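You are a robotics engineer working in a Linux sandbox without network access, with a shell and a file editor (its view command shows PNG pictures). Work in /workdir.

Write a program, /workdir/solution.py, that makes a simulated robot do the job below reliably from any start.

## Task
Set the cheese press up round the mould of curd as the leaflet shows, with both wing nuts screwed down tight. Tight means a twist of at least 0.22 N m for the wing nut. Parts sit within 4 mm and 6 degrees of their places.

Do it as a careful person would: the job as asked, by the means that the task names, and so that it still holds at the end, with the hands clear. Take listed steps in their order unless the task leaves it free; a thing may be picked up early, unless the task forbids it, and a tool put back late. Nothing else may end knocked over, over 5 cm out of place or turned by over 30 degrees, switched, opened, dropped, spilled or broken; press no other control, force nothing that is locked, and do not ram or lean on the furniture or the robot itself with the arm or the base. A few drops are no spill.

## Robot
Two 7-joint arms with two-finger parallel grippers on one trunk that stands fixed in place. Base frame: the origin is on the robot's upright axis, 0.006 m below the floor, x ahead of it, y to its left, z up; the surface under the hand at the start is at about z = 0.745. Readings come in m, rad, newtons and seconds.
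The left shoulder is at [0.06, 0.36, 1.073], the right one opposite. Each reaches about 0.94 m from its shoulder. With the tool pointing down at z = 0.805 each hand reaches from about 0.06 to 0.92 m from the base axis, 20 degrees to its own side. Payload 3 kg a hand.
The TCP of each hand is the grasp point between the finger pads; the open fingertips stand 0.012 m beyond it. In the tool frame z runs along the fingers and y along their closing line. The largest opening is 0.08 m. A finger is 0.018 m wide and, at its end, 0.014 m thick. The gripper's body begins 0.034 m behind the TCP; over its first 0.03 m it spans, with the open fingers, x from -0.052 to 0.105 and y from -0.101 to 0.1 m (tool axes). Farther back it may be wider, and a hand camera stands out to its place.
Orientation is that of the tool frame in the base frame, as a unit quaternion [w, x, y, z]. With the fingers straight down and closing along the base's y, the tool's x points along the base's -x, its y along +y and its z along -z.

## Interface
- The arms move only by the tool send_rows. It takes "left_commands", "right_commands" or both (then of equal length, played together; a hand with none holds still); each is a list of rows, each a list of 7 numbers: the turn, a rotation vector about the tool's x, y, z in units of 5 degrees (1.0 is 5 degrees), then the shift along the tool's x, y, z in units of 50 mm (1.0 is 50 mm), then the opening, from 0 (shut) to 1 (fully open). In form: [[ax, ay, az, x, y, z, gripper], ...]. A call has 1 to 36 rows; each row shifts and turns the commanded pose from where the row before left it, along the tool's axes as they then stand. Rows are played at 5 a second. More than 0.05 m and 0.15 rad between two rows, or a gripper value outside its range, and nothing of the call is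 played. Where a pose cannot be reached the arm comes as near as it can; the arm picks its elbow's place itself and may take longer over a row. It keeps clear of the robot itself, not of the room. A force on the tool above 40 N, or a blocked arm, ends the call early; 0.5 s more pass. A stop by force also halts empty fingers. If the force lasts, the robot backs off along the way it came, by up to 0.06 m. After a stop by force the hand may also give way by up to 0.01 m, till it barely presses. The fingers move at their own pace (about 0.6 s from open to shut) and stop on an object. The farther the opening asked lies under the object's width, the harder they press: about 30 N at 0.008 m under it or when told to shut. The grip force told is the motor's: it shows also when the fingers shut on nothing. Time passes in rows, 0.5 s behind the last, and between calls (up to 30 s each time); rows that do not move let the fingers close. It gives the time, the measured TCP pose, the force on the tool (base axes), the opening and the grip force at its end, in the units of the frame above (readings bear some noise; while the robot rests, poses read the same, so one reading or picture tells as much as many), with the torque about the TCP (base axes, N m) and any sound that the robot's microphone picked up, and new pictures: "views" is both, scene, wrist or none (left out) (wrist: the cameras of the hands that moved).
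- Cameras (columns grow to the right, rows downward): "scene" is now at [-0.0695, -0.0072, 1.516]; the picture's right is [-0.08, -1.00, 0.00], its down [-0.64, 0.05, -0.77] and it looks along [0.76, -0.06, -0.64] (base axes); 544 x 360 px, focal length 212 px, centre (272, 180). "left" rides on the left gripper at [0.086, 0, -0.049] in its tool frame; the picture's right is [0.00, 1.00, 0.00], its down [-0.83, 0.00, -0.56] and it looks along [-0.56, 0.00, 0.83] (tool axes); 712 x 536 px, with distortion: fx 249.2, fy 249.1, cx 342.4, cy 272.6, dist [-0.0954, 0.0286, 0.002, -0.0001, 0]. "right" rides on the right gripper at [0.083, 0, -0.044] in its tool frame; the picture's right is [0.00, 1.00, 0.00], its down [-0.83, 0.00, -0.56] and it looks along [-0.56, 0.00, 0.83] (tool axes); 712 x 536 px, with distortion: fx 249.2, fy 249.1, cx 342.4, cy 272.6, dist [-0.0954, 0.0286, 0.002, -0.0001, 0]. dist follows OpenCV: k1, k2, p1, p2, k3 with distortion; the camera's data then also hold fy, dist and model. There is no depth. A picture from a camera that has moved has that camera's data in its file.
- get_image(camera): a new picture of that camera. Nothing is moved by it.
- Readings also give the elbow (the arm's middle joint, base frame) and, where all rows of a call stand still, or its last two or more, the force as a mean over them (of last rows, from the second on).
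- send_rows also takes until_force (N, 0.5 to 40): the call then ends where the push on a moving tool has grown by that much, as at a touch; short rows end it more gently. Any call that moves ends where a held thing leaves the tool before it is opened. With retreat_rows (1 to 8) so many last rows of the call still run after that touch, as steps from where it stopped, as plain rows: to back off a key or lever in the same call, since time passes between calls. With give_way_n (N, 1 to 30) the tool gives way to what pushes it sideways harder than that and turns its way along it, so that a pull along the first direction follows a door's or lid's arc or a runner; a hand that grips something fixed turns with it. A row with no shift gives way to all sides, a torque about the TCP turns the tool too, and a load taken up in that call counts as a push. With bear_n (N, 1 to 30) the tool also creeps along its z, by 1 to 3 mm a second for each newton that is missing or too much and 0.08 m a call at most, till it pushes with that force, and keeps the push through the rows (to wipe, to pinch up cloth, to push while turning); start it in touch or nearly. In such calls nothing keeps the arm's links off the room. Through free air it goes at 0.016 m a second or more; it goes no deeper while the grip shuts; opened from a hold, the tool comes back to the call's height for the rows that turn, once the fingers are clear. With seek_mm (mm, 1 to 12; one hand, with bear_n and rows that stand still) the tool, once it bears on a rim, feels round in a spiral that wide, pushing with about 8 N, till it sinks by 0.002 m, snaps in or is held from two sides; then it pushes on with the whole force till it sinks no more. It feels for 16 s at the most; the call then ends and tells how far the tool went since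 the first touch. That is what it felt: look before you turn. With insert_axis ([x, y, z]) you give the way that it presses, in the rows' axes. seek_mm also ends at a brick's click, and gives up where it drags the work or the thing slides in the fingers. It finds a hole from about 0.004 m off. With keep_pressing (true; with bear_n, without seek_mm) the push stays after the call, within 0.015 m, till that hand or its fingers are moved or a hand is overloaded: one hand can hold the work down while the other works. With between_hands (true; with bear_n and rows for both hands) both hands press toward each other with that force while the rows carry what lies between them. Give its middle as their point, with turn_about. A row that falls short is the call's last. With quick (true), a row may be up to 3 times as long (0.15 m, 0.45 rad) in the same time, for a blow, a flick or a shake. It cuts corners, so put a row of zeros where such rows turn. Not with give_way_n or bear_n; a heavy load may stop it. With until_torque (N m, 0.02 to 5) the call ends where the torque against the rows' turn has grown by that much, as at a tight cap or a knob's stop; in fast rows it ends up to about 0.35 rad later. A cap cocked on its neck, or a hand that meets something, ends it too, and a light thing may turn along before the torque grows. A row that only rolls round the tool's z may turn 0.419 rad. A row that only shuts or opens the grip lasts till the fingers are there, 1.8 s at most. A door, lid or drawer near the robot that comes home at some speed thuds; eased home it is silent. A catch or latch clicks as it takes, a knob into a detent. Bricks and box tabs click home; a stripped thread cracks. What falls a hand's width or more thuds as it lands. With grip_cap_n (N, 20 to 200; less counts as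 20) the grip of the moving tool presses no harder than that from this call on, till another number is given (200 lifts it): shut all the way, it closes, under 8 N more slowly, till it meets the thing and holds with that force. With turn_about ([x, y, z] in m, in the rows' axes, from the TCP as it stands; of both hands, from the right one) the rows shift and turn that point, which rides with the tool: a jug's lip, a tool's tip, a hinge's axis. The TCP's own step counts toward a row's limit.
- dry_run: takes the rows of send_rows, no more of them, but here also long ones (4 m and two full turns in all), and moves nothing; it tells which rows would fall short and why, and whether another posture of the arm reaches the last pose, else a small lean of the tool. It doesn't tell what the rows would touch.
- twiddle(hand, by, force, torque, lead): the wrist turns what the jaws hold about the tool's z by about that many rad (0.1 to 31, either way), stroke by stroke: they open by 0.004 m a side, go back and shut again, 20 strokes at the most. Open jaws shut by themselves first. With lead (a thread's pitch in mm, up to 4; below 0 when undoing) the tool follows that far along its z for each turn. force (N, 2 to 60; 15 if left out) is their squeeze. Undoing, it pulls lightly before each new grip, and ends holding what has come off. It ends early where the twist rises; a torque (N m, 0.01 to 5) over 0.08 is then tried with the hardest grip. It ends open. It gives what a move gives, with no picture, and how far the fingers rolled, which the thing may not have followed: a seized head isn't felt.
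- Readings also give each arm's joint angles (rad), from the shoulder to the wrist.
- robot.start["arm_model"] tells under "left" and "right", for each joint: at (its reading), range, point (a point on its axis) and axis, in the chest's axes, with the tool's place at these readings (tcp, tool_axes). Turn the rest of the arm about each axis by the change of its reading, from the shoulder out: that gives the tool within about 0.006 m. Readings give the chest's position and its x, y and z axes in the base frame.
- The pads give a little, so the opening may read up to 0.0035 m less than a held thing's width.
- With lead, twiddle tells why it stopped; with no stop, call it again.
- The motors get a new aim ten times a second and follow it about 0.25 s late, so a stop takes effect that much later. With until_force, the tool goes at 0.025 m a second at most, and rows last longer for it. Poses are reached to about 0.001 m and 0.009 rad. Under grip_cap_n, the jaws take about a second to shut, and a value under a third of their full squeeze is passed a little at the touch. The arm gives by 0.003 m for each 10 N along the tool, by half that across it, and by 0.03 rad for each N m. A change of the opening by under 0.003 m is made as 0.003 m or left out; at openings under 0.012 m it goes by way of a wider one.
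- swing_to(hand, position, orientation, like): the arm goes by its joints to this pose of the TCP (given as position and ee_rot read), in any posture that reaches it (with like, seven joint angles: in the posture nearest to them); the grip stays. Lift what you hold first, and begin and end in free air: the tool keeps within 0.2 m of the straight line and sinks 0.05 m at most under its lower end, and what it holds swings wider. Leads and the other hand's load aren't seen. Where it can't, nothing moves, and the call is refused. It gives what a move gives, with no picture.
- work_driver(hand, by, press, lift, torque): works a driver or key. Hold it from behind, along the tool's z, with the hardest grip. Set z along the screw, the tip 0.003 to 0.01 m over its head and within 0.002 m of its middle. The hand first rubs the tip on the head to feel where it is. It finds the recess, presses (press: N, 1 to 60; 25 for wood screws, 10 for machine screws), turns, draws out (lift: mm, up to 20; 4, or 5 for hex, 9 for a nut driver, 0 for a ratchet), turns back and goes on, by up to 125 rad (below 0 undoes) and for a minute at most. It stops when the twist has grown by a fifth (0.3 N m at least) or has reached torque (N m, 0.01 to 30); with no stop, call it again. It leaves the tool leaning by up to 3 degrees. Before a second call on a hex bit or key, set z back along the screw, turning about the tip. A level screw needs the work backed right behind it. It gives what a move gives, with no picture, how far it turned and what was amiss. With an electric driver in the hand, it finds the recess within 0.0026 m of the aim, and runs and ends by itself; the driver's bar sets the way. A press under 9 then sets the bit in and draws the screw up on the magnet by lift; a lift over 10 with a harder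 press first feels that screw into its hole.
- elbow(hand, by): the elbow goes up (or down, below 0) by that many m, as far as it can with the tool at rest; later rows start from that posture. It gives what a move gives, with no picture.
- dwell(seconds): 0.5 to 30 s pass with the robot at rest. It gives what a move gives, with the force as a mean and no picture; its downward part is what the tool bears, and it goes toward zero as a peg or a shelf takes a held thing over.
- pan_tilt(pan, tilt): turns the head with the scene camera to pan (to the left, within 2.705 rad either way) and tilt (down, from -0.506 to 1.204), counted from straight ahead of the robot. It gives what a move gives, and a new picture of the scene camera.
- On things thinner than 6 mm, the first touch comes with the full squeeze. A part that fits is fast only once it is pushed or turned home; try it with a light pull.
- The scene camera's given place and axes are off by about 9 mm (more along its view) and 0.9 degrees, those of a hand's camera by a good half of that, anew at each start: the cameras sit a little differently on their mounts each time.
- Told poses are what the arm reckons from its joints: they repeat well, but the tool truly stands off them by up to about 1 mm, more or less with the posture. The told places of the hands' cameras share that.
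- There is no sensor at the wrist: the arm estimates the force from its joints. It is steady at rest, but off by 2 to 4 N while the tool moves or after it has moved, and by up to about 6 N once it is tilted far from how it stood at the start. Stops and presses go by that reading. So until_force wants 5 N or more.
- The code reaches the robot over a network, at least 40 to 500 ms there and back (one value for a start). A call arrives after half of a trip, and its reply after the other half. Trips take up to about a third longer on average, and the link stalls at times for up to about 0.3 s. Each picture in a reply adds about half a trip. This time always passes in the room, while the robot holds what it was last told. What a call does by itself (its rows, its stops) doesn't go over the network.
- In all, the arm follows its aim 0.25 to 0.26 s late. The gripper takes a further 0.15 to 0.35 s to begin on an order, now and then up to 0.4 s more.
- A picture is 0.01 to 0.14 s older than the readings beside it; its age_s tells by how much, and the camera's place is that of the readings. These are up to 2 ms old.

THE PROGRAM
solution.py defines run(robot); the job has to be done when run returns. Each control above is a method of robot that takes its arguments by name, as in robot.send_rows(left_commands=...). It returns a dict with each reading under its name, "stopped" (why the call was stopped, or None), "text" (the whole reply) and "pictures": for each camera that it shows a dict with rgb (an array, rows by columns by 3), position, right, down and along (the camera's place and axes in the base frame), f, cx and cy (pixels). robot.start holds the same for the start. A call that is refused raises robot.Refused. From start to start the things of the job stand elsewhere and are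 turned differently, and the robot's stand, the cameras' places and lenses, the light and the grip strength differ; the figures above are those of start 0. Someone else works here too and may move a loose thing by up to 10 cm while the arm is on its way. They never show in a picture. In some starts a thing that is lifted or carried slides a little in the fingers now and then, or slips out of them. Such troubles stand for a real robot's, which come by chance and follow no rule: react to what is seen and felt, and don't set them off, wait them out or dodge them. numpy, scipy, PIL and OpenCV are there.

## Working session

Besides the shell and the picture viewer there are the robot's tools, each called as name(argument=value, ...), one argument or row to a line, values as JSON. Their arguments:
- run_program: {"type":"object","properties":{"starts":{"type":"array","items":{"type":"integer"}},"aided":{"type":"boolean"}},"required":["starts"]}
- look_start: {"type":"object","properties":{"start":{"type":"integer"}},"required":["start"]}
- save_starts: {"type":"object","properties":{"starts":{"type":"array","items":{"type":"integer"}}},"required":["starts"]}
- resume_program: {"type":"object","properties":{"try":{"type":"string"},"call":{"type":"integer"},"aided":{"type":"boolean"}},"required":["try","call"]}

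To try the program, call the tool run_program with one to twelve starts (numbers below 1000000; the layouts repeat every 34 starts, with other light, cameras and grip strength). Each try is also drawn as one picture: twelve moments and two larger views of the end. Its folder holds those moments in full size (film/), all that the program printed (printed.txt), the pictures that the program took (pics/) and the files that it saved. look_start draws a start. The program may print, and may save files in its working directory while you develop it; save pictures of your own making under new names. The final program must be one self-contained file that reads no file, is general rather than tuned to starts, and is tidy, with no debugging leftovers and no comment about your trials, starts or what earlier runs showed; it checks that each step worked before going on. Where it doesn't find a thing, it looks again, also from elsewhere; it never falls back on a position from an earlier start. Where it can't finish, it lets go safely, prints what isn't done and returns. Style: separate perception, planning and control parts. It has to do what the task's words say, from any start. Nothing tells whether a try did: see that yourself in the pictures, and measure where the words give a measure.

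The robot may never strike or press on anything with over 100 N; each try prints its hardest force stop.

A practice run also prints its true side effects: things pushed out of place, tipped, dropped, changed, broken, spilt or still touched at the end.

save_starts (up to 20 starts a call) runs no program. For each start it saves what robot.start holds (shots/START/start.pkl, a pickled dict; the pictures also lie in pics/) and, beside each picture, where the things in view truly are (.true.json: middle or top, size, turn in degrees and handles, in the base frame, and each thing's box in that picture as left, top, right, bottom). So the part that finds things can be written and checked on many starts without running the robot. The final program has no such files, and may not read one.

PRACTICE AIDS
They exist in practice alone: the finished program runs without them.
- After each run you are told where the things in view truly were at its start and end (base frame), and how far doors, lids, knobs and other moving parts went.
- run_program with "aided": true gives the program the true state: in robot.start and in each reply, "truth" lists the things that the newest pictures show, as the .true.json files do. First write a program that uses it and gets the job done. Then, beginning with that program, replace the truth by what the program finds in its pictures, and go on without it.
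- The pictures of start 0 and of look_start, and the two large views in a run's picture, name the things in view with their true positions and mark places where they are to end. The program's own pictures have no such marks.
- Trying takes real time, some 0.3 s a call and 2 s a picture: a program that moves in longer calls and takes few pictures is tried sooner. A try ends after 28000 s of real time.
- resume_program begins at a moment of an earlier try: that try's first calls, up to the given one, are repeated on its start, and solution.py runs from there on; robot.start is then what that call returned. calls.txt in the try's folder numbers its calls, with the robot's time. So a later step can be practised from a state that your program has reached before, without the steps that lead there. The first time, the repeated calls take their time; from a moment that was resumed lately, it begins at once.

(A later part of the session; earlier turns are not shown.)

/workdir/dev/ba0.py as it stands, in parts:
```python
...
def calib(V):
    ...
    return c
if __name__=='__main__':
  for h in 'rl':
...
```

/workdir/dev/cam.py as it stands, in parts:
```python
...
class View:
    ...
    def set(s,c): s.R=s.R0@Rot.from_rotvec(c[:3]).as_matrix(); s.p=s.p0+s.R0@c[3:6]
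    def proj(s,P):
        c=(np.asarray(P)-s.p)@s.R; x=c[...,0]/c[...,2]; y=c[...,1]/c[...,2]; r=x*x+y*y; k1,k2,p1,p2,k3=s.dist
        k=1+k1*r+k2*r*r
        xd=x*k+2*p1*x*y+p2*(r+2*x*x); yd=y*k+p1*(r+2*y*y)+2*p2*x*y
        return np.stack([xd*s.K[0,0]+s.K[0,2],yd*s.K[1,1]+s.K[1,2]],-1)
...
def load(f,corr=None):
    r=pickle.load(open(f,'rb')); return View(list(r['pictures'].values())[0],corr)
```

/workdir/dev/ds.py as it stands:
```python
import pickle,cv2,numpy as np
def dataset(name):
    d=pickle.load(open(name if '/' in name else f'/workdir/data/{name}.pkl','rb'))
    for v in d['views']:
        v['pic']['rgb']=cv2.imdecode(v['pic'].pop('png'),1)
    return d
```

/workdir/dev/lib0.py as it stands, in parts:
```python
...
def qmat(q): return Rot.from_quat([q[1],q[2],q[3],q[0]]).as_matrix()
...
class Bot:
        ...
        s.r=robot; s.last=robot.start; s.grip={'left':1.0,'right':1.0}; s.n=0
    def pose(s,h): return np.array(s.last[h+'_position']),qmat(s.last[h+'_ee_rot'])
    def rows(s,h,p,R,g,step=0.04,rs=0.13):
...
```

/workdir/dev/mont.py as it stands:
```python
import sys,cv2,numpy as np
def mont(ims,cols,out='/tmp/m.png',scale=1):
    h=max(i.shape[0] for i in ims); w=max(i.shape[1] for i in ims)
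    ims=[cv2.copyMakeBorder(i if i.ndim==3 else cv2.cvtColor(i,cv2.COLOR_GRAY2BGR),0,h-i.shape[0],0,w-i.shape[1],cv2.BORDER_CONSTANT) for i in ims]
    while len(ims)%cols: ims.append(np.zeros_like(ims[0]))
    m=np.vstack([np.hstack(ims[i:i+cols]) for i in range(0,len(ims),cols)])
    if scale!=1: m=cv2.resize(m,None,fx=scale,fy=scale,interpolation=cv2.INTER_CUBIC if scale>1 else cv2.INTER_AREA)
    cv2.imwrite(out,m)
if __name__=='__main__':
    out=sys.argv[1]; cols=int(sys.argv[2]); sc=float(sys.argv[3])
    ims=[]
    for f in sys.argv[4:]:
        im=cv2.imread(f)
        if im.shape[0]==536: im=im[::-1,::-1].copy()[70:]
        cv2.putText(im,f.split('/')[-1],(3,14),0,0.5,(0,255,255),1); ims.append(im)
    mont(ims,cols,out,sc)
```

View /tmp/m.png

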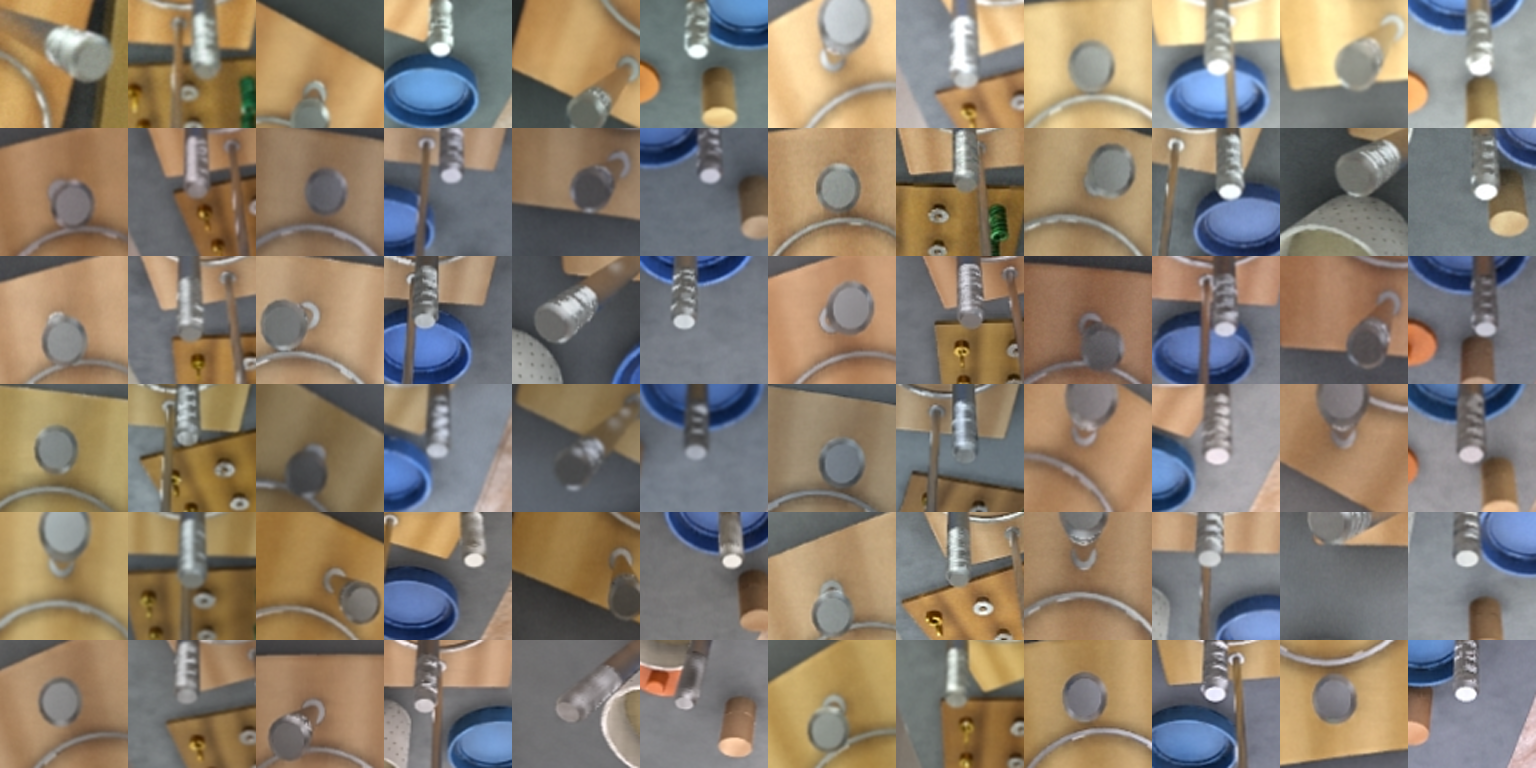

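View /tmp/m2.png

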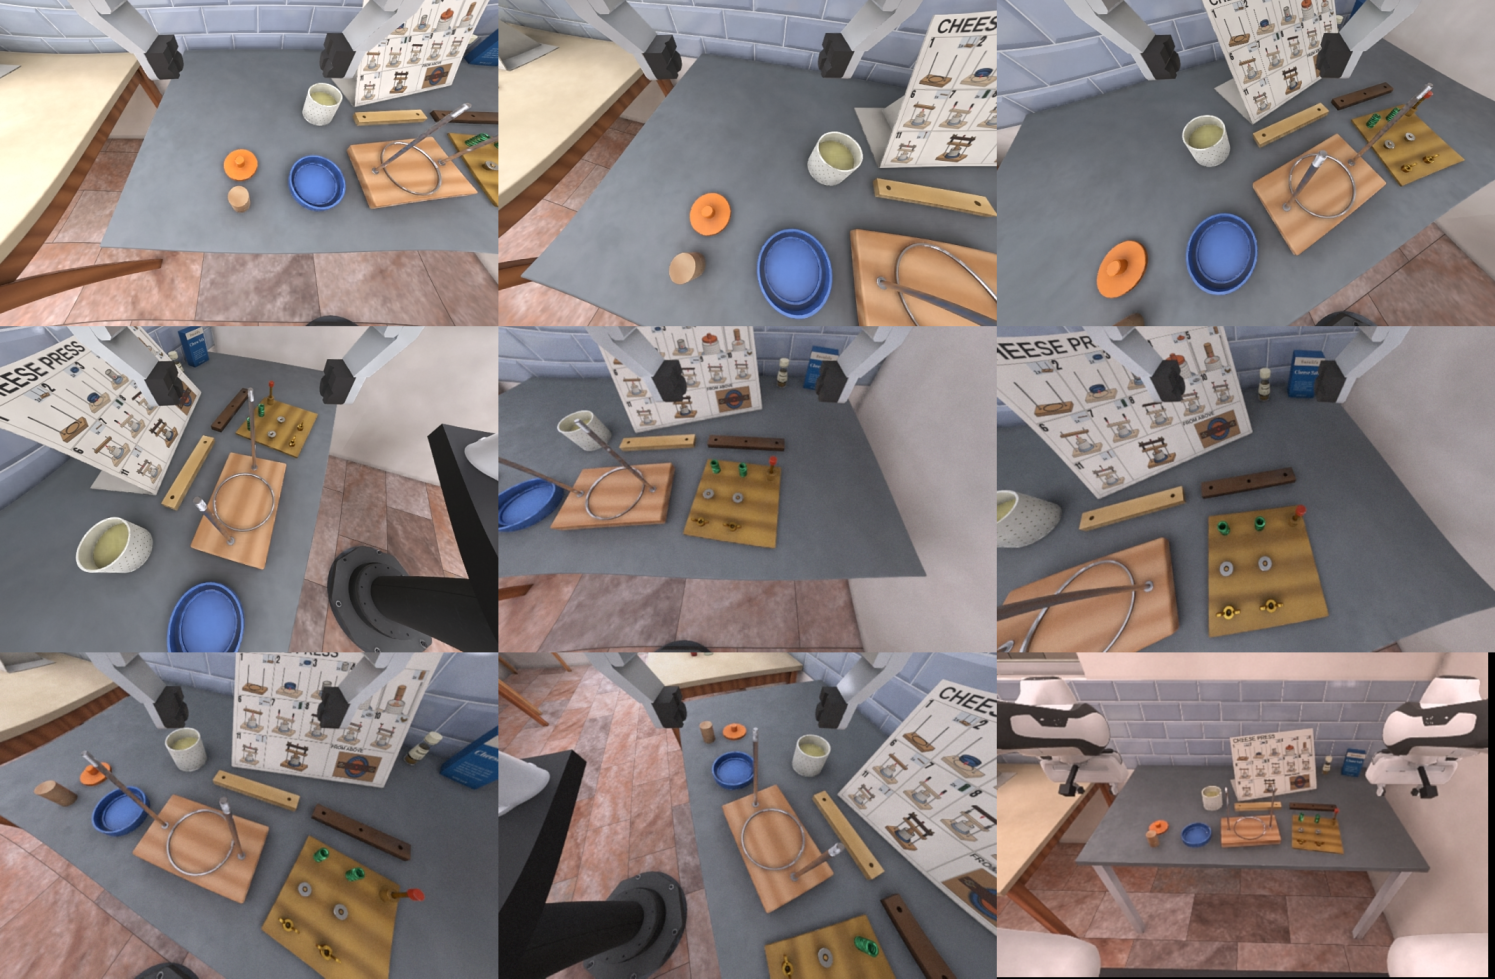

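```bash
cd /workdir; mkdir -p src; cat > dev/fing.py <<'E'
from ds import *; from cam import *; from mont import mont
from ba0 import calib
from scipy.optimize import least_squares
import os
VN='A B C D E F G H I J K'.split()
V0=dict(A=(8.7,1,12),B=(8.7,8.4,12),C=(8.7,13.7,12),D=(8.7,14.5,-6),E=(8.7,8.5,-6),F=(8.7,7.7,-6.2),G=(-8.7,7.7,-6.2),H=(-8.7,0.5,-6),I=(10,26,-23),J=(-10,17,-20),K=(-8.7,7,-6))
SEG=['AB','BC','CD','BE','FG','KH','DI','GJ']
def model(V,w=.08):
    P=[];T=[];ID=[]
    for side in (1,-1):
        for k,(a,b) in enumerate(SEG):
            a=np.array(V[a])/1000;b=np.array(V[b])/1000
            n=max(3,int(np.linalg.norm(b-a)/.0015))
            p=a+(b-a)*np.linspace(.18,.82,n)[:,None]; p[:,1]=side*(p[:,1]+w/2); t=(b-a)*[1,side,1]
            P.append(p);T.append(np.tile(t/np.linalg.norm(t),(n,1)));ID+=[k]*n
    return np.vstack(P),np.vstack(T),np.array(ID)
def samp(im,uv):
    s=uv.shape[:-1]; uv=uv.reshape(s[0],-1,2).astype(np.float32)
    return cv2.remap(im,uv[...,0],uv[...,1],cv2.INTER_LINEAR,borderMode=cv2.BORDER_REPLICATE).reshape(*s,-1)
def normals(v,P,T):
    uv=v.proj(P);t=v.proj(P+1e-4*T)-uv;t/=np.linalg.norm(t,axis=1)[:,None];return uv,t[:,::-1]*[1,-1]
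def edges(v,im,P,T,reach):
    uv,n=normals(v,P,T); st=np.arange(-reach-1,reach+1.01,.5)
    pr=samp(im,uv[:,None]+st[None,:,None]*n[:,None]); g=np.linalg.norm(pr[:,2:]-pr[:,:-2],axis=2)
    i=g[:,1:-1].argmax(1)+1;r=np.arange(len(g));a,b,c=g[r,i-1],g[r,i],g[r,i+1]
    d=st[1:-1][i]+.5*np.clip(.5*(a-c)/np.minimum(a-2*b+c,-1e-6),-1,1)
    return uv+d[:,None]*n,n,b
if __name__=='__main__':
    if not os.path.exists('cams.pkl'):
        C=[]
        for s in range(12):
            d=dataset(f'a{s}')
            for h in ('left','right'):
                vs=[v for v in d['views'] if v['cam']==h]; V=[View(v['pic']) for v in vs]
                c=calib(V)
                Rs=[qmat(v['state'][h+'_ee_rot']) for v in vs]
                pp=np.array([R.T@(x.p0-v['state'][h+'_position']) for R,x,v in zip(Rs,V,vs)])
                v=V[0]; RR=Rot.from_matrix([R.T@x.R0 for R,x in zip(Rs,V)]).mean(); print(h,pp.mean(0).round(5),pp.std(0).round(5),RR.as_matrix()[:,2].round(4))
                im=np.mean([x.rgb for x in V],0).astype(np.float32); v.p0=pp.mean(0);v.R0=RR.as_matrix()
                C.append((s,h,v,im,c))
        pickle.dump(C,open('cams.pkl','wb'))
    C=pickle.load(open('cams.pkl','rb')); V=dict(V0); cs=[];ims=[]
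    P,T,ID=model(V)
    for s,h,v,im,c in C:
        b=cv2.GaussianBlur(im,(0,0),1.5); v.set(c); uv,n=normals(v,P,T)
        g=np.arange(-.01,.0101,.0007);G=np.stack(np.meshgrid(g[5:-5],g[5:-5],g*1.5),-1).reshape(-1,3)
        U=v.proj(P[None]-G[:,None]); sc=np.sqrt(np.linalg.norm(samp(b,U+1.5*n)-samp(b,U-1.5*n),axis=2)).mean(1)
        c2=c.copy();c2[3:]+=v.R0.T@G[sc.argmax()];cs.append(c2); ims.append(cv2.GaussianBlur(im,(0,0),.7))
    for it in range(4):
        P,T,ID=model(V);E=[]
        for (s,h,v,_,c),im,c2 in zip(C,ims,cs): v.set(c2);E.append(edges(v,im,P,T,3 if it==0 else 1.5))
        npts=[max(3,int(np.linalg.norm(np.subtract(V[a],V[b]))/1.5)) for a,b in SEG]
        def pts(x):
            W=dict(zip(VN,x.reshape(-1,3)/1000))
            p=np.vstack([W[a]+(W[b]-W[a])*np.linspace(.18,.82,n)[:,None] for (a,b),n in zip(SEG,npts)])+[0,.04,0]
            return np.vstack([p,p*[1,-1,1]])
        x0=np.array([V0[k] for k in VN],float); sg=np.tile([.15,1,1],(11,1)); sg[:3,2]=.1; sg[8:10,0]=1
        def res(x):
            P=pts(x[:33]);o=[(x[:33]-x0.ravel())/sg.ravel()]
            for (s,h,v,im,c),(u,n,w),c2 in zip(C,E,x[33:].reshape(-1,6)/1000):
                v.set(c2);o.append(((v.proj(P)-u)*n).sum(1)*np.minimum(w/15,1)); o.append((c2[:3]-c[:3])/.001)
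            return np.concatenate(o)
        r=least_squares(res,np.r_[np.ravel([V[k] for k in VN]),np.ravel(cs)*1000],loss='soft_l1',f_scale=.4,max_nfev=15)
        V=dict(zip(VN,r.x[:33].reshape(-1,3)));cs=list(r.x[33:].reshape(-1,6)/1000); print('rms',np.sqrt(np.mean(r.fun**2)))
    print({k:tuple(v.round(2).tolist()) for k,v in V.items()})
    D=np.array([v.R0@(c2-c)[3:]*1000 for (s,h,v,im,c),c2 in zip(C,cs)]); print('vs BA tool xyz',D.mean(0),np.median(D,0),D.std(0))
    print(np.c_[np.degrees(np.array(cs)[:,:3]),np.array(cs)[:,3:]*1000].round(1).T)
    pickle.dump({(s,h):c2 for (s,h,v,im,c),c2 in zip(C,cs)},open('mounts.pkl','wb'))
    out=[];P,T,ID=model(V)
    for (s,h,v,im,c),c2 in list(zip(C,cs))[::2]:
        v.set(c2);u=v.proj(P[len(P)//2:]);o=u.min(0).astype(int)-10
        k=cv2.resize(im[o[1]:o[1]+120,o[0]:o[0]+140,::-1].astype(np.uint8),None,fx=2.5,fy=2.5)
        for q in (u-o+.5)*2.5-.5: cv2.circle(k,tuple(np.round(q).astype(int)),1,(0,0,255),-1)
        out.append(k)
    mont(out,4)
E
cd dev; time python3 fing.py 2>&1 | tail -32
```

```text
right [ 0.08656 -0.0001  -0.0498 ] [8.0e-05 2.2e-04 1.5e-04] [-0.5619  0.      0.8272]
1241 med 0.143 deg [ 0.26 -0.1  -0.67] mm [  2.64  16.18 -23.02]
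left [ 0.08577 -0.00033 -0.0498 ] [0.00013 0.00016 0.00012] [-5.633e-01  3.000e-04  8.262e-01]
3148 med 0.087 deg [ 0.26  0.2  -0.59] mm [  6.96 -30.13  35.52]
right [ 0.08646 -0.00015 -0.04967] [0.00016 0.00015 0.00016] [-5.624e-01 -4.000e-04  8.269e-01]
1507 med 0.133 deg [-0.24 -0.32 -0.4 ] mm [  0.91  11.57 -26.84]
left [ 0.0856  -0.00031 -0.0497 ] [0.00015 0.00017 0.00025] [-0.5619 -0.      0.8272]
3039 med 0.098 deg [-0.29 -0.24 -0.02] mm [  2.16 -12.08  16.55]
right [ 8.643e-02 -3.000e-05 -4.969e-02] [0.0001  0.00018 0.00025] [-5.626e-01  2.000e-04  8.267e-01]
rms 0.8107919875458549
rms 0.49949314057847827
rms 0.4924659983344655
rms 0.4825444851331502
{'A': (8.74, 1.04, 12.01), 'B': (8.66, 9.33, 11.96), 'C': (8.68, 14.29, 12.0), 'D': (8.7, 14.44, -2.41), 'E': (8.71, 9.38, -6.0), 'F': (8.7, 7.27, -5.29), 'G': (-8.68, 7.75, -4.81), 'H': (-8.71, 0.51, -4.17), 'I': (9.84, 26.82, -22.71), 'J': (-9.94, 16.44, -20.18), 'K': (-8.69, 7.01, -4.36)}
vs BA tool xyz [0.45866582 0.82988294 0.19680389] [-0.22688297  0.24209457  2.35846826] [ 4.35872517  3.63705503 12.96390981]
[[ -0.2  -0.2   0.   -0.5  -0.6  -0.2  -0.5  -0.1  -0.   -0.1   0.1   0.1
   -0.1   0.2   0.2   0.2  -0.4  -0.3  -0.   -0.    0.3   0.3  -0.2  -0.3]
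 [  0.1   0.5   0.2   0.3  -0.   -0.2  -0.   -0.3   0.7   0.4   0.3  -0.3
   -0.    0.1   0.    0.2  -0.2  -0.4   0.1   0.6  -0.1   0.2  -0.3  -0.2]
 [  0.1   0.   -0.3   0.6  -0.1  -0.    0.6   0.2   0.1   0.1   0.3  -0.2
    0.4  -0.3   0.2   0.   -0.   -0.5  -0.2  -0.3  -0.7  -0.6  -0.4  -0. ]
 [ -5.5   1.2   2.4   0.8  -2.2   3.   -9.1  -3.1  -1.5  11.6   2.4  -3.
   -3.5   4.3  -8.4  -0.7  -0.3  -3.9   6.7   5.1   2.4   6.5   1.6   4. ]
 [ -1.5  -0.6  75.5  -1.2  -2.2  25.7  20.8  -0.2 -15.3  43.6  19.4  -2.9
  -34.7 -18.7 -30.9   0.8  -1.3  -4.1   8.8  12.6   2.  -17.9  -1.7   0.8]
 [ -9.7 -16.2 -94.6   6.9  -1.1 -32.3 -27.9   6.   26.1 -63.8 -25.9  -2.2
   38.5  21.8  32.2  11.6  11.1   7.1 -21.  -13.7 -17.5  26.3 -22.    5.3]]
Traceback (most recent call last):
  File "/workdir/dev/fing.py", line 72, in <module>
    k=cv2.resize(im[o[1]:o[1]+120,o[0]:o[0]+140,::-1].astype(np.uint8),None,fx=2.5,fy=2.5)
cv2.error: OpenCV(4.12.0) /io/opencv/modules/imgproc/src/resize.cpp:4208: error: (-215:Assertion failed) !ssize.empty() in function 'resize'

real	0m41.205s
user	1m1.903s
sys	0m2.817s
```

View /tmp/m.png

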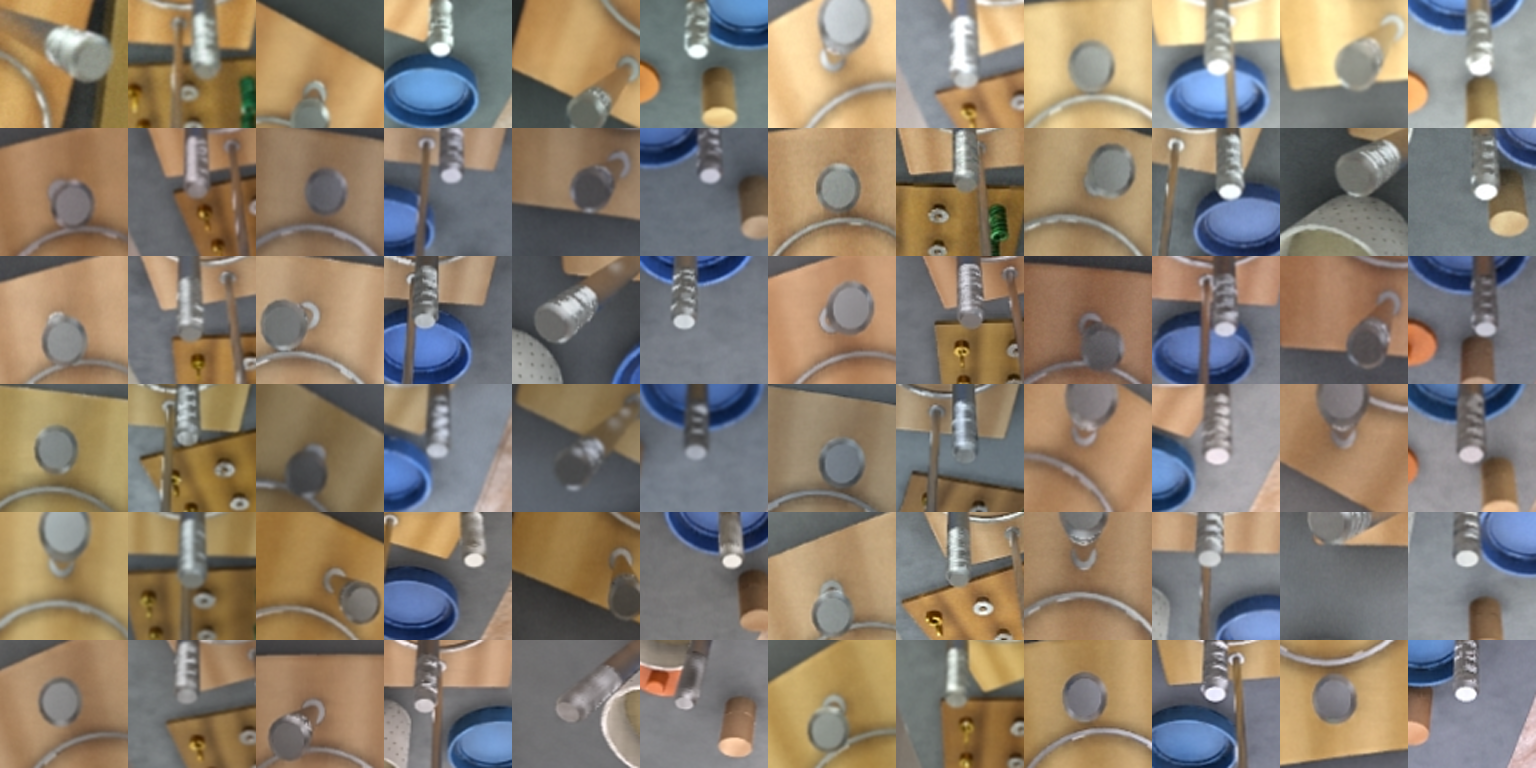

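```bash
cd /workdir/dev; python3 - <<'E'
s=open('fing.py').read()
s=s.replace("b=cv2.GaussianBlur(im,(0,0),1.5); v.set(c);","t=v.R0@c[3:];t[2]=0;c[3:]=v.R0.T@t;b=cv2.GaussianBlur(im,(0,0),1.5); v.set(c);").replace("g[5:-5],g[5:-5],g*1.5","g[8:-8],g[8:-8],np.arange(-.02,.02,.0007)")
s=s.replace("print(np.c_[","print(D.T.round(1));print(np.c_[")
open('fing.py','w').write(s)
E
time python3 fing.py 2>&1 | tail -32
```

```text
rms 0.3746617550182943
rms 0.25494896721337745
rms 0.2283896031016482
rms 0.24594762069746928
{'A': (8.5, 0.92, 11.97), 'B': (8.71, 9.21, 12.01), 'C': (8.69, 14.2, 11.98), 'D': (8.72, 14.27, -1.49), 'E': (8.71, 9.34, -6.0), 'F': (8.7, 7.53, -3.92), 'G': (-8.7, 7.61, -3.86), 'H': (-8.69, 0.51, -3.13), 'I': (10.62, 26.48, -22.76), 'J': (-10.28, 17.17, -19.87), 'K': (-8.69, 7.01, -3.3)}
vs BA tool xyz [-0.08452807 -0.19361334  1.57116708] [-0.02511364 -0.18003638  1.288271  ] [0.37626832 0.53205333 5.63032069]
[[ -0.8   0.2   0.4   0.2   0.8  -0.   -0.1  -0.4  -0.7   0.1   0.    0.1
    0.1   0.   -0.7  -0.4   0.3  -0.1   0.2  -0.1  -0.   -0.1  -0.3  -0.7]
 [  0.2  -0.6  -1.   -0.2   0.1   0.    0.4  -0.2  -1.4  -1.2   0.3  -0.3
   -0.6   0.2   0.6   0.3  -0.6   0.5  -0.2  -0.3  -0.5  -0.1   0.5  -0.5]
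 [  6.8 -12.   13.3   3.5   1.4  -3.7   1.2   6.2   4.3   2.    4.1   0.9
   -2.5  -1.5   2.4  10.2  10.9  -8.   -1.7   5.   -0.3  -1.9  -3.2   0.2]]
[[ -0.2  -0.2   0.   -0.5  -0.6  -0.2  -0.5  -0.1  -0.   -0.1   0.1   0.1
   -0.1   0.2   0.2   0.2  -0.4  -0.3  -0.   -0.    0.3   0.3  -0.2  -0.3]
 [  0.    0.5   0.2   0.2  -0.   -0.3  -0.   -0.3   0.7   0.4   0.2  -0.3
   -0.    0.2   0.    0.2  -0.2  -0.4   0.1   0.6  -0.1   0.2  -0.3  -0.3]
 [  0.    0.   -0.3   0.3  -0.2  -0.1   0.6   0.1   0.2   0.1   0.3  -0.3
    0.4  -0.3   0.2   0.   -0.   -0.5  -0.2  -0.2  -0.7  -0.6  -0.5  -0.1]
 [ -5.    1.2  -2.6  -1.8  -2.3  -0.7  -1.5  -3.1  -1.3   4.8  -4.   -3.
    1.6   1.7  -1.3  -0.7  -0.4  -7.9  -0.    0.3   2.1   6.8   1.4   1.6]
 [ -2.5  -1.1  -3.   -2.8  -2.6   1.8  -0.1  -0.6  -4.7  -1.9  -0.6  -3.4
    1.4  -2.5  -2.9   0.3  -1.7   0.5  -3.6   5.1   0.6  -2.9  -2.5  -0.1]
 [  6.5 -15.2  14.1   2.3  -0.1  -3.2   1.4   7.    2.1   1.1   4.5  -1.2
   -2.1  -3.5   1.   12.5  12.1  -9.4  -4.5   9.4  -0.   -4.2  -5.6   0.2]]
real	0m12.137s
user	0m18.996s
sys	0m0.320s
```

View /tmp/m.png

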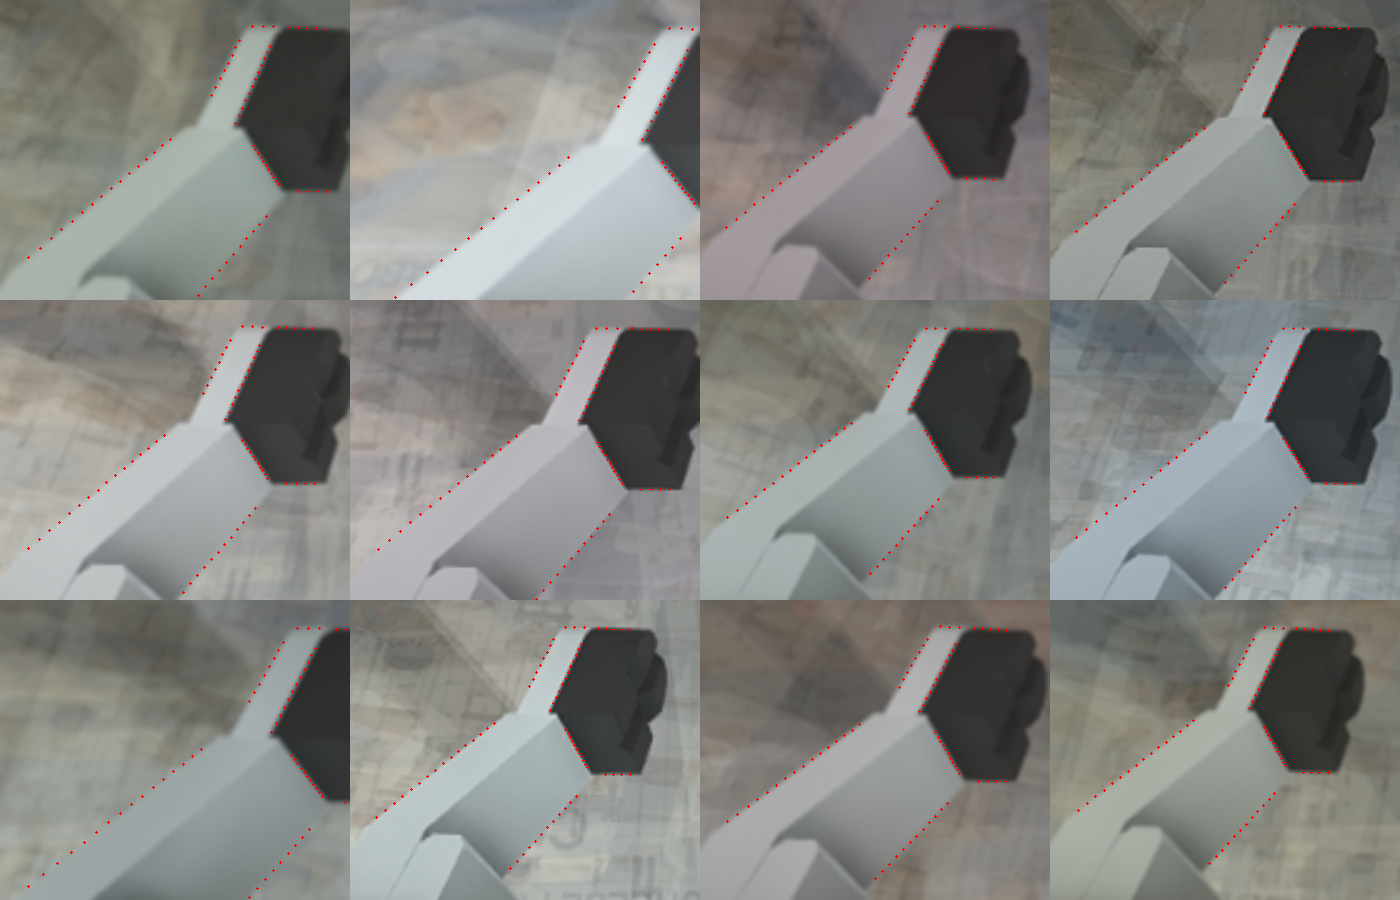

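```bash
cd /workdir; cat > src/a_geometry.py <<'E'
"""Set the cheese press up round the mould of curd, in the order of its leaflet.

Tray, mould, follower, pusher, pressure bar, springs, top bar, washers, wing nuts, gauge pin.

The file has five parts: geometry, the shapes of the things, perception, planning and control.
Lengths are in metres and angles in degrees, unless a name says otherwise.
"""
import itertools
from dataclasses import dataclass, replace

import cv2
import numpy as np
from scipy.optimize import least_squares
from scipy.spatial.transform import Rotation

# =====================================================================================
# Geometry
# =====================================================================================

X, Y, Z = np.eye(3)


def norm(v):
    return np.linalg.norm(v, axis=-1)


def unit(v):
    return v / np.maximum(norm(v), 1e-12)[..., None]


def flat(v):
    """The level part of a vector."""
    return v * [1.0, 1.0, 0.0]


def spin(rotvec):
    return Rotation.from_rotvec(rotvec).as_matrix()


def turn(axis, degrees):
    return spin(np.radians(degrees) * np.asarray(axis, float))


def rotvec(matrix):
    return Rotation.from_matrix(matrix).as_rotvec()


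def bearing(v):
    return float(np.degrees(np.arctan2(v[1], v[0])))


def heading(degrees):
    return np.array([np.cos(np.radians(degrees)), np.sin(np.radians(degrees)), 0.0])


def wrap(degrees, period=360.0):
    return (degrees + period / 2) % period - period / 2


def angle_between(a, b):
    return float(np.degrees(np.arccos(np.clip(unit(a) @ unit(b), -1, 1))))


def aligning(a, b):
    """The smallest rotation that takes direction a to direction b."""
    return turn(unit(np.cross(a, b)), angle_between(a, b))


def lattice(*axes):
    return np.stack(np.meshgrid(*axes, indexing="ij"), -1).reshape(-1, len(axes))


def span(half, step):
    n = int(round(half / step))
    return np.arange(-n, n + 1) * step


class Pose:
    """A frame: its origin p and its axes, the columns of R."""

    def __init__(self, p=(0, 0, 0), R=None):
        self.p = np.array(p, float)
        self.R = np.eye(3) if R is None else R

    def __matmul__(self, other):
        return Pose(self.p + self.R @ other.p, self.R @ other.R)

    def __add__(self, shift):
        return Pose(self.p + shift, self.R)

    def inverse(self):
        return Pose(-self.R.T @ self.p, self.R.T)

    def outer(self, points):
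        """Points of this frame, given in the frame that it stands in."""
        return np.asarray(points, float) @ self.R.T + self.p

    def inner(self, points):
        return (np.asarray(points, float) - self.p) @ self.R

    def turned(self, rotation, about):
        return Pose(about + rotation @ (self.p - about), rotation @ self.R)

    def toward(self, other, share):
        return Pose(self.p + share * (other.p - self.p),
                    self.R @ spin(share * rotvec(self.R.T @ other.R)))

    def angle_to(self, other):
        return float(np.degrees(norm(rotvec(self.R.T @ other.R))))

    @property
    def yaw(self):
        return bearing(self.R[:, 0])

    @property
    def tilt(self):
        return angle_between(self.R[:, 2], Z)


def standing(point, yaw=0.0):
    return Pose(point, turn(Z, yaw))


def segment(a, b, spacing, trim=0.05):
    """Points along a straight edge, with their tangents."""
    count = int(np.clip(norm(b - a) / spacing, 2, 40))
    shares = trim + (1 - 2 * trim) * (np.arange(count) + 0.5) / count
    return a + shares[:, None] * (b - a), np.tile(unit(b - a), (count, 1))


def circle(centre, radius, spacing):
    """Points along a level circle, with their tangents."""
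    count = int(np.clip(2 * np.pi * radius / spacing, 12, 90))
    a = 2 * np.pi * (np.arange(count) + 0.5) / count
    out = np.stack([np.cos(a), np.sin(a), 0 * a], -1)
    return centre + radius * out, np.cross(Z, out)


def joined(pieces):
    return tuple(np.concatenate(column) for column in zip(*pieces))


def slab_crossing(start, step, half):
    """Where the lines start + t * step enter and leave the band within +-half."""
    step = np.where(abs(step) < 1e-12, 1e-12, step)
    a, b = (-half - start) / step, (half - start) / step
    return np.minimum(a, b), np.maximum(a, b)


def outside_distance(excess):
    """Signed distance to a solid, from how far a point lies beyond it along each axis."""
    return norm(np.maximum(excess, 0)) + np.minimum(excess.max(-1), 0)


class Cylinder:
    """An upright cylinder. One without a colour is not looked for in pictures."""

    def __init__(self, radius, low, high, colour=None, x=0.0, y=0.0):
        self.radius, self.half, self.colour = radius, (high - low) / 2, colour
        self.centre = np.array([x, y, (low + high) / 2])

    def distance(self, points):
        q = points - self.centre
        return outside_distance(
            np.stack([norm(q[..., :2]) - self.radius, abs(q[..., 2]) - self.half], -1))

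    def crossing(self, eye, points, grow):
        o, d = eye - self.centre, points - eye
        a = (d[..., :2] ** 2).sum(-1) + 1e-14
        b = d[..., :2] @ o[:2] / a
        root = np.sqrt(np.maximum(b * b - (o[:2] @ o[:2] - (self.radius + grow) ** 2) / a, 0))
        enter, leave = slab_crossing(o[2], d[..., 2], self.half + grow)
        return np.maximum(enter, -b - root), np.minimum(leave, -b + root)

    def edges(self, eye, spacing):
        up = self.half * Z
        found = [circle(self.centre + s * up, self.radius, spacing) for s in (-1, 1)]
        away = flat(eye - self.centre)
        if norm(away) > 1.5 * self.radius:
            opening = np.degrees(np.arccos(self.radius / norm(away)))
            for s in (-1, 1):
                side = self.centre + self.radius * heading(bearing(away) + s * opening)
                found.append(segment(side - up, side + up, spacing))
        return found

    def skin(self, spacing):
        levels = np.linspace(-self.half, self.half, int(2 * self.half / spacing) + 2)
        return np.vstack([circle(self.centre + z * Z, self.radius, spacing)[0] for z in levels])


class Box:
    """A box round a frame's origin. One without a colour is not looked for in pictures."""

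    def __init__(self, size, centre, colour=None, R=None):
        self.half, self.frame, self.colour = np.array(size) / 2, Pose(centre, R), colour

    def distance(self, points):
        return outside_distance(abs(self.frame.inner(points)) - self.half)

    def crossing(self, eye, points, grow):
        o = self.frame.inner(eye)
        enter, leave = slab_crossing(o, self.frame.inner(points) - o, self.half + grow)
        return enter.max(-1), leave.min(-1)

    def corner_pairs(self):
        for axis, signs in itertools.product(range(3), lattice([-1, 1], [-1, 1])):
            yield [self.frame.outer(np.insert(signs, axis, end) * self.half) for end in (-1, 1)]

    def edges(self, eye, spacing):
        return [segment(a, b, spacing) for a, b in self.corner_pairs() if norm(b - a) > spacing]

    def skin(self, spacing):
        return np.unique(np.vstack([np.linspace(a, b, int(norm(b - a) / spacing) + 2)
                                    for a, b in self.corner_pairs()]), axis=0)


class Shape:
    """Solids, and level rings (centre, radius) that show on them, in a thing's own frame.

    That frame has its origin under the middle of the thing, z up and x along it.
    """

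    def __init__(self, name, solids, rings=(), period=0):
        self.name, self.solids, self.rings = name, solids, rings
        self.period = period  # the turn after which it looks the same; 0 if it is round
        self.skin = np.vstack([s.skin(0.015) for s in solids])
        self.height = self.skin[:, 2].max()
        self.radius = norm(self.skin[:, :2]).max()
        self.middle = self.height / 2 * Z
        self.extent = norm(self.skin - self.middle).max()

    def distance(self, points):
        return np.min([s.distance(points) for s in self.solids], axis=0)

    def hides(self, eye, points, grow, upto=1.0, coloured=None):
        """Which of the sight lines from the eye to the points pass through the solids."""
        hidden = np.zeros(points.shape[:-1], bool)
        for solid in self.solids:
            if coloured in (None, bool(solid.colour)):
                enter, leave = solid.crossing(eye, points, grow)
                hidden |= np.maximum(enter, 0) < np.minimum(leave, upto)
        return hidden

    def outline(self, eye, spacing):
        """Points and tangents of the edges that an eye at this place sees."""
        pieces = [e for s in self.solids if s.colour for e in s.edges(eye, spacing)]
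        pieces += [circle(np.array(centre), radius, spacing) for centre, radius in self.rings]
        points, tangents = joined(pieces)
        seen = ~(self.hides(eye, points, -0.0001, coloured=True)
                 | self.hides(eye, points, 0.0008, upto=0.98, coloured=False))
        return points[seen], tangents[seen]


@dataclass(eq=False)
class Thing:
    shape: Shape
    pose: Pose

    @property
    def middle(self):
        return self.pose.outer(self.shape.middle)

    def distance(self, points):
        return self.shape.distance(self.pose.inner(points))

    def hides(self, eye, points, grow, upto=1.0, coloured=None):
        return self.shape.hides(self.pose.inner(eye), self.pose.inner(points), grow, upto, coloured)


E
cat > src/b_shapes.py <<'E'
# =====================================================================================
# The shapes of the things
# =====================================================================================

ROD_X = 0.088
ROD_TOP = 0.246
BASE_TOP = 0.030
BOARD_TOP = 0.008
PEDESTAL_TOP = 0.018


def bar_shape(name, height, colour, holes):
    return Shape(name, [Box((0.22, 0.036, height), (0, 0, height / 2), colour)],
                 [((x, 0, height), 0.0046) for x in holes], period=180)


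BASE = Shape("press base", [Box((0.24, 0.15, BASE_TOP), (0, 0, BASE_TOP / 2), "wood"),
                            Cylinder(0.004, BASE_TOP, ROD_TOP, x=-ROD_X),
                            Cylinder(0.004, BASE_TOP, ROD_TOP, x=ROD_X)], period=180)
BOARD = Shape("fittings board", [Box((0.2, 0.2, BOARD_TOP), (0, 0, BOARD_TOP / 2), "oak")],
              period=90)
LEAFLET = Shape("leaflet", [Box((0.42, 0.002, 0.297), (0, -0.028, 0.1325), "white",
                                turn(X, -27))], period=360)
TRAY = Shape("whey tray", [Cylinder(0.062, 0, 0.024, "blue")], [((0, 0, 0.024), 0.058)])
MOULD = Shape("cheese mould", [Cylinder(0.045, 0, 0.080, "white")], [((0, 0, 0.080), 0.042)])
FOLLOWER = Shape("follower disc", [Cylinder(0.0405, 0, 0.010, "orange"),
                                   Cylinder(0.011, 0.010, 0.032, "orange")])
PUSHER = Shape("pusher block", [Cylinder(0.020, 0, 0.060, "wood")])
PRESSURE_BAR = bar_shape("pressure bar", 0.018, "wood", (-ROD_X, ROD_X))
TOP_BAR = bar_shape("top bar", 0.016, "walnut", (-ROD_X, 0, ROD_X))
SPRING = Shape("press spring", [Cylinder(0.0093, 0, 0.040, "green")])
WASHER = Shape("steel washer", [Cylinder(0.011, 0, 0.003, "steel")], [((0, 0, 0.003), 0.0046)])
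NUT = Shape("wing nut", [Cylinder(0.0085, 0, 0.012, "brass"),
                         Box((0.011, 0.0035, 0.016), (-0.014, 0, 0.0135), "brass"),
                         Box((0.011, 0.0035, 0.016), (0.014, 0, 0.0135), "brass")],
            [((0, 0, 0.012), 0.0044)], period=180)
PIN = Shape("gauge pin", [Cylinder(0.008, 0.068, 0.082, "red"), Cylinder(0.0035, 0, 0.068)])
ROD_TIP = Shape("rod tip", [Cylinder(0.004, 0, 0.020, "steel")])


E
cat > dev/build.py <<'E'
import glob
def source(): return ''.join(open(f).read() for f in sorted(glob.glob('/workdir/src/*.py')))
open('/workdir/dev/sol.py','w').write(source())
E
cd dev; sed -i 's/ims.append(cv2.GaussianBlur(im,(0,0),.7))/ims.append(cv2.GaussianBlur((im\/150)**2.2*100,(0,0),.7))/' fing.py; python3 fing.py | head -6; python3 build.py; cat > col.py <<'E'
from ds import *; from cam import View; import sol as S, collections
from mont import mont
M=pickle.load(open('mounts.pkl','rb'))
SH={s.name:s for s in vars(S).values() if isinstance(s,S.Shape)}; SH['cheese press base']=S.BASE
def things(d): return [S.Thing(SH[t['name']],S.standing([*t['centre'][:2],t['foot_top_z'][0]],t['yaw'])) for t in d['truth'] if t['name'] in SH]
if __name__=='__main__':
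  D=collections.defaultdict(list);ims=[]
  for s in range(11):
    d=dataset(f'a{s}');T=things(d)
    for i,v in enumerate(d['views'][1:]):
        V=View(v['pic'],M[s,v['cam']]); im=cv2.GaussianBlur(V.rgb,(0,0),1).astype(float)
        uv=S.lattice(np.arange(20,692,2),np.arange(5,335,2)); r=V.ray(uv); px=im[uv[:,1],uv[:,0]]
        P=V.p+r*((T[0].pose.p[2]-V.p[2])/r[:,2])[:,None]
        anyh=np.array([t.hides(V.p,P,.002) for t in T])
        tab=~anyh.any(0)&(P[:,0]>.56)&(P[:,0]<.95)&(abs(P[:,1])<.45)
        ref=np.median(px[tab],0); white=np.median(im[515:,250:450].reshape(-1,3),0)
        def f(c,ref):
            c=np.log(c+10)-np.log(ref+10); return np.stack([c.mean(-1),c[...,0]-c[...,1],c[...,1]-c[...,2]],-1)
        D['table'].append((f(px[tab][::50],ref),f(px[tab][::50],white)))
        for t in T:
            e,l=t.shape.solids[0].crossing(t.pose.inner(V.p),t.pose.inner(P),-.0007)
            m=(e<l)&(anyh.sum(0)<=(2 if t.shape.radius<.0199 else 1))
            if m.sum()>10: k=px[m][::max(1,m.sum()//100)]; D[t.shape.name].append((f(k,ref),f(k,white)))
        if s==5 and i in (2,7,8,12,18,19):
            o=cv2.resize(V.rgb[:,:,::-1],None,fx=2,fy=2)
            for t in T:
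                p,_=t.shape.outline(t.pose.inner(V.p),.003); p=t.pose.outer(p);c=(p-V.p)@V.R
                for q in V.proj(p[c[:,2]>.4*np.linalg.norm(c,axis=1)]): cv2.circle(o,tuple(np.round(q*2+.5).astype(int)),1,(0,0,255),-1)
            ims.append(o[::-1,::-1][250:950,300:1100] if i not in(2,12) else cv2.resize(o[::-1,::-1],(800,602),interpolation=cv2.INTER_AREA))
  mont(ims,3,scale=.7)
  np.set_printoptions(precision=2,suppress=True)
  for k,v in D.items():
    a=np.vstack([x[0] for x in v]);b=np.vstack([x[1] for x in v]); m=np.array([np.median(x[0],0) for x in v])
    print(f'{k:15}',np.median(a,0),a.std(0),'medians',m.min(0),m.max(0),'| white',np.median(b,0),b.std(0))
E
python3 col.py
```

```text
rms 0.4182201062422406
rms 0.267863645191742
rms 0.2986717123738846
rms 0.24593389882407124
{'A': (8.68, 0.99, 12.0), 'B': (8.69, 9.37, 12.0), 'C': (8.66, 14.19, 11.96), 'D': (8.72, 14.27, -1.62), 'E': (8.71, 9.46, -5.99), 'F': (8.7, 7.52, -4.13), 'G': (-8.69, 7.69, -4.0), 'H': (-8.69, 0.51, -3.29), 'I': (10.43, 26.6, -22.73), 'J': (-10.32, 17.14, -19.88), 'K': (-8.68, 7.01, -3.47)}
vs BA tool xyz [-0.05791952 -0.18856906  1.46759011] [-0.01431626 -0.17388746  1.18734672] [0.37169822 0.53665784 5.6306683 ]
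table           [0. 0. 0.] [0.14 0.02 0.02] medians [-0.04 -0.01 -0.01] [0.03 0.01 0.02] | white [-0.47 -0.04 -0.03] [0.21 0.03 0.03]
press base      [0.26 0.23 0.31] [0.27 0.06 0.1 ] medians [-0.67  0.14  0.24] [0.58 0.34 0.53] | white [-0.24  0.19  0.27] [0.26 0.06 0.11]
whey tray       [-0.   -0.3  -0.37] [0.32 0.1  0.07] medians [-0.69 -0.48 -0.49] [ 0.41 -0.12 -0.26] | white [-0.44 -0.34 -0.4 ] [0.33 0.1  0.08]
cheese mould    [0.33 0.05 0.08] [0.21 0.03 0.1 ] medians [-0.03  0.01  0.04] [0.63 0.11 0.33] | white [-0.14  0.01  0.05] [0.21 0.03 0.1 ]
follower disc   [0.05 0.54 0.58] [0.25 0.12 0.29] medians [-0.38  0.34  0.23] [0.39 0.82 1.43] | white [-0.36  0.5   0.55] [0.26 0.12 0.29]
pusher block    [0.15 0.23 0.31] [0.3  0.04 0.1 ] medians [-0.55  0.18  0.22] [0.54 0.3  0.6 ] | white [-0.26  0.19  0.28] [0.32 0.05 0.1 ]
pressure bar    [0.2  0.25 0.4 ] [0.2  0.05 0.08] medians [-0.36  0.18  0.28] [0.48 0.38 0.54] | white [-0.29  0.2   0.37] [0.21 0.06 0.08]
top bar         [-0.53  0.31  0.24] [0.23 0.08 0.07] medians [-1.12  0.25  0.15] [-0.25  0.44  0.34] | white [-1.07  0.27  0.21] [0.23 0.08 0.07]
fittings board  [-0.05  0.31  0.53] [0.18 0.05 0.11] medians [-0.41  0.23  0.38] [0.25 0.37 0.8 ] | white [-0.58  0.26  0.5 ] [0.2  0.05 0.11]
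leaflet         [0.46 0.06 0.08] [0.31 0.07 0.08] medians [-0.16  0.02  0.05] [0.74 0.12 0.16] | white [-0.04  0.01  0.04] [0.32 0.08 0.08]
press spring    [-0.51 -0.58  0.46] [0.33 0.22 0.09] medians [-0.92 -0.84  0.34] [-0.26 -0.23  0.64] | white [-1.04 -0.62  0.44] [0.34 0.22 0.09]
steel washer    [0.28 0.06 0.06] [0.3  0.07 0.11] medians [-0.04  0.01 -0.01] [0.84 0.16 0.2 ] | white [-0.25  0.02  0.03] [0.31 0.08 0.11]
wing nut        [-0.32  0.28  0.87] [0.47 0.09 0.25] medians [-0.77  0.08  0.48] [0.47 0.39 1.5 ] | white [-0.84  0.23  0.85] [0.47 0.09 0.25]
gauge pin       [-0.28  0.94  0.18] [0.18 0.25 0.22] medians [-0.6   0.58 -0.14] [0.01 1.36 0.51] | white [-0.82  0.9   0.14] [0.2  0.25 0.22]
```

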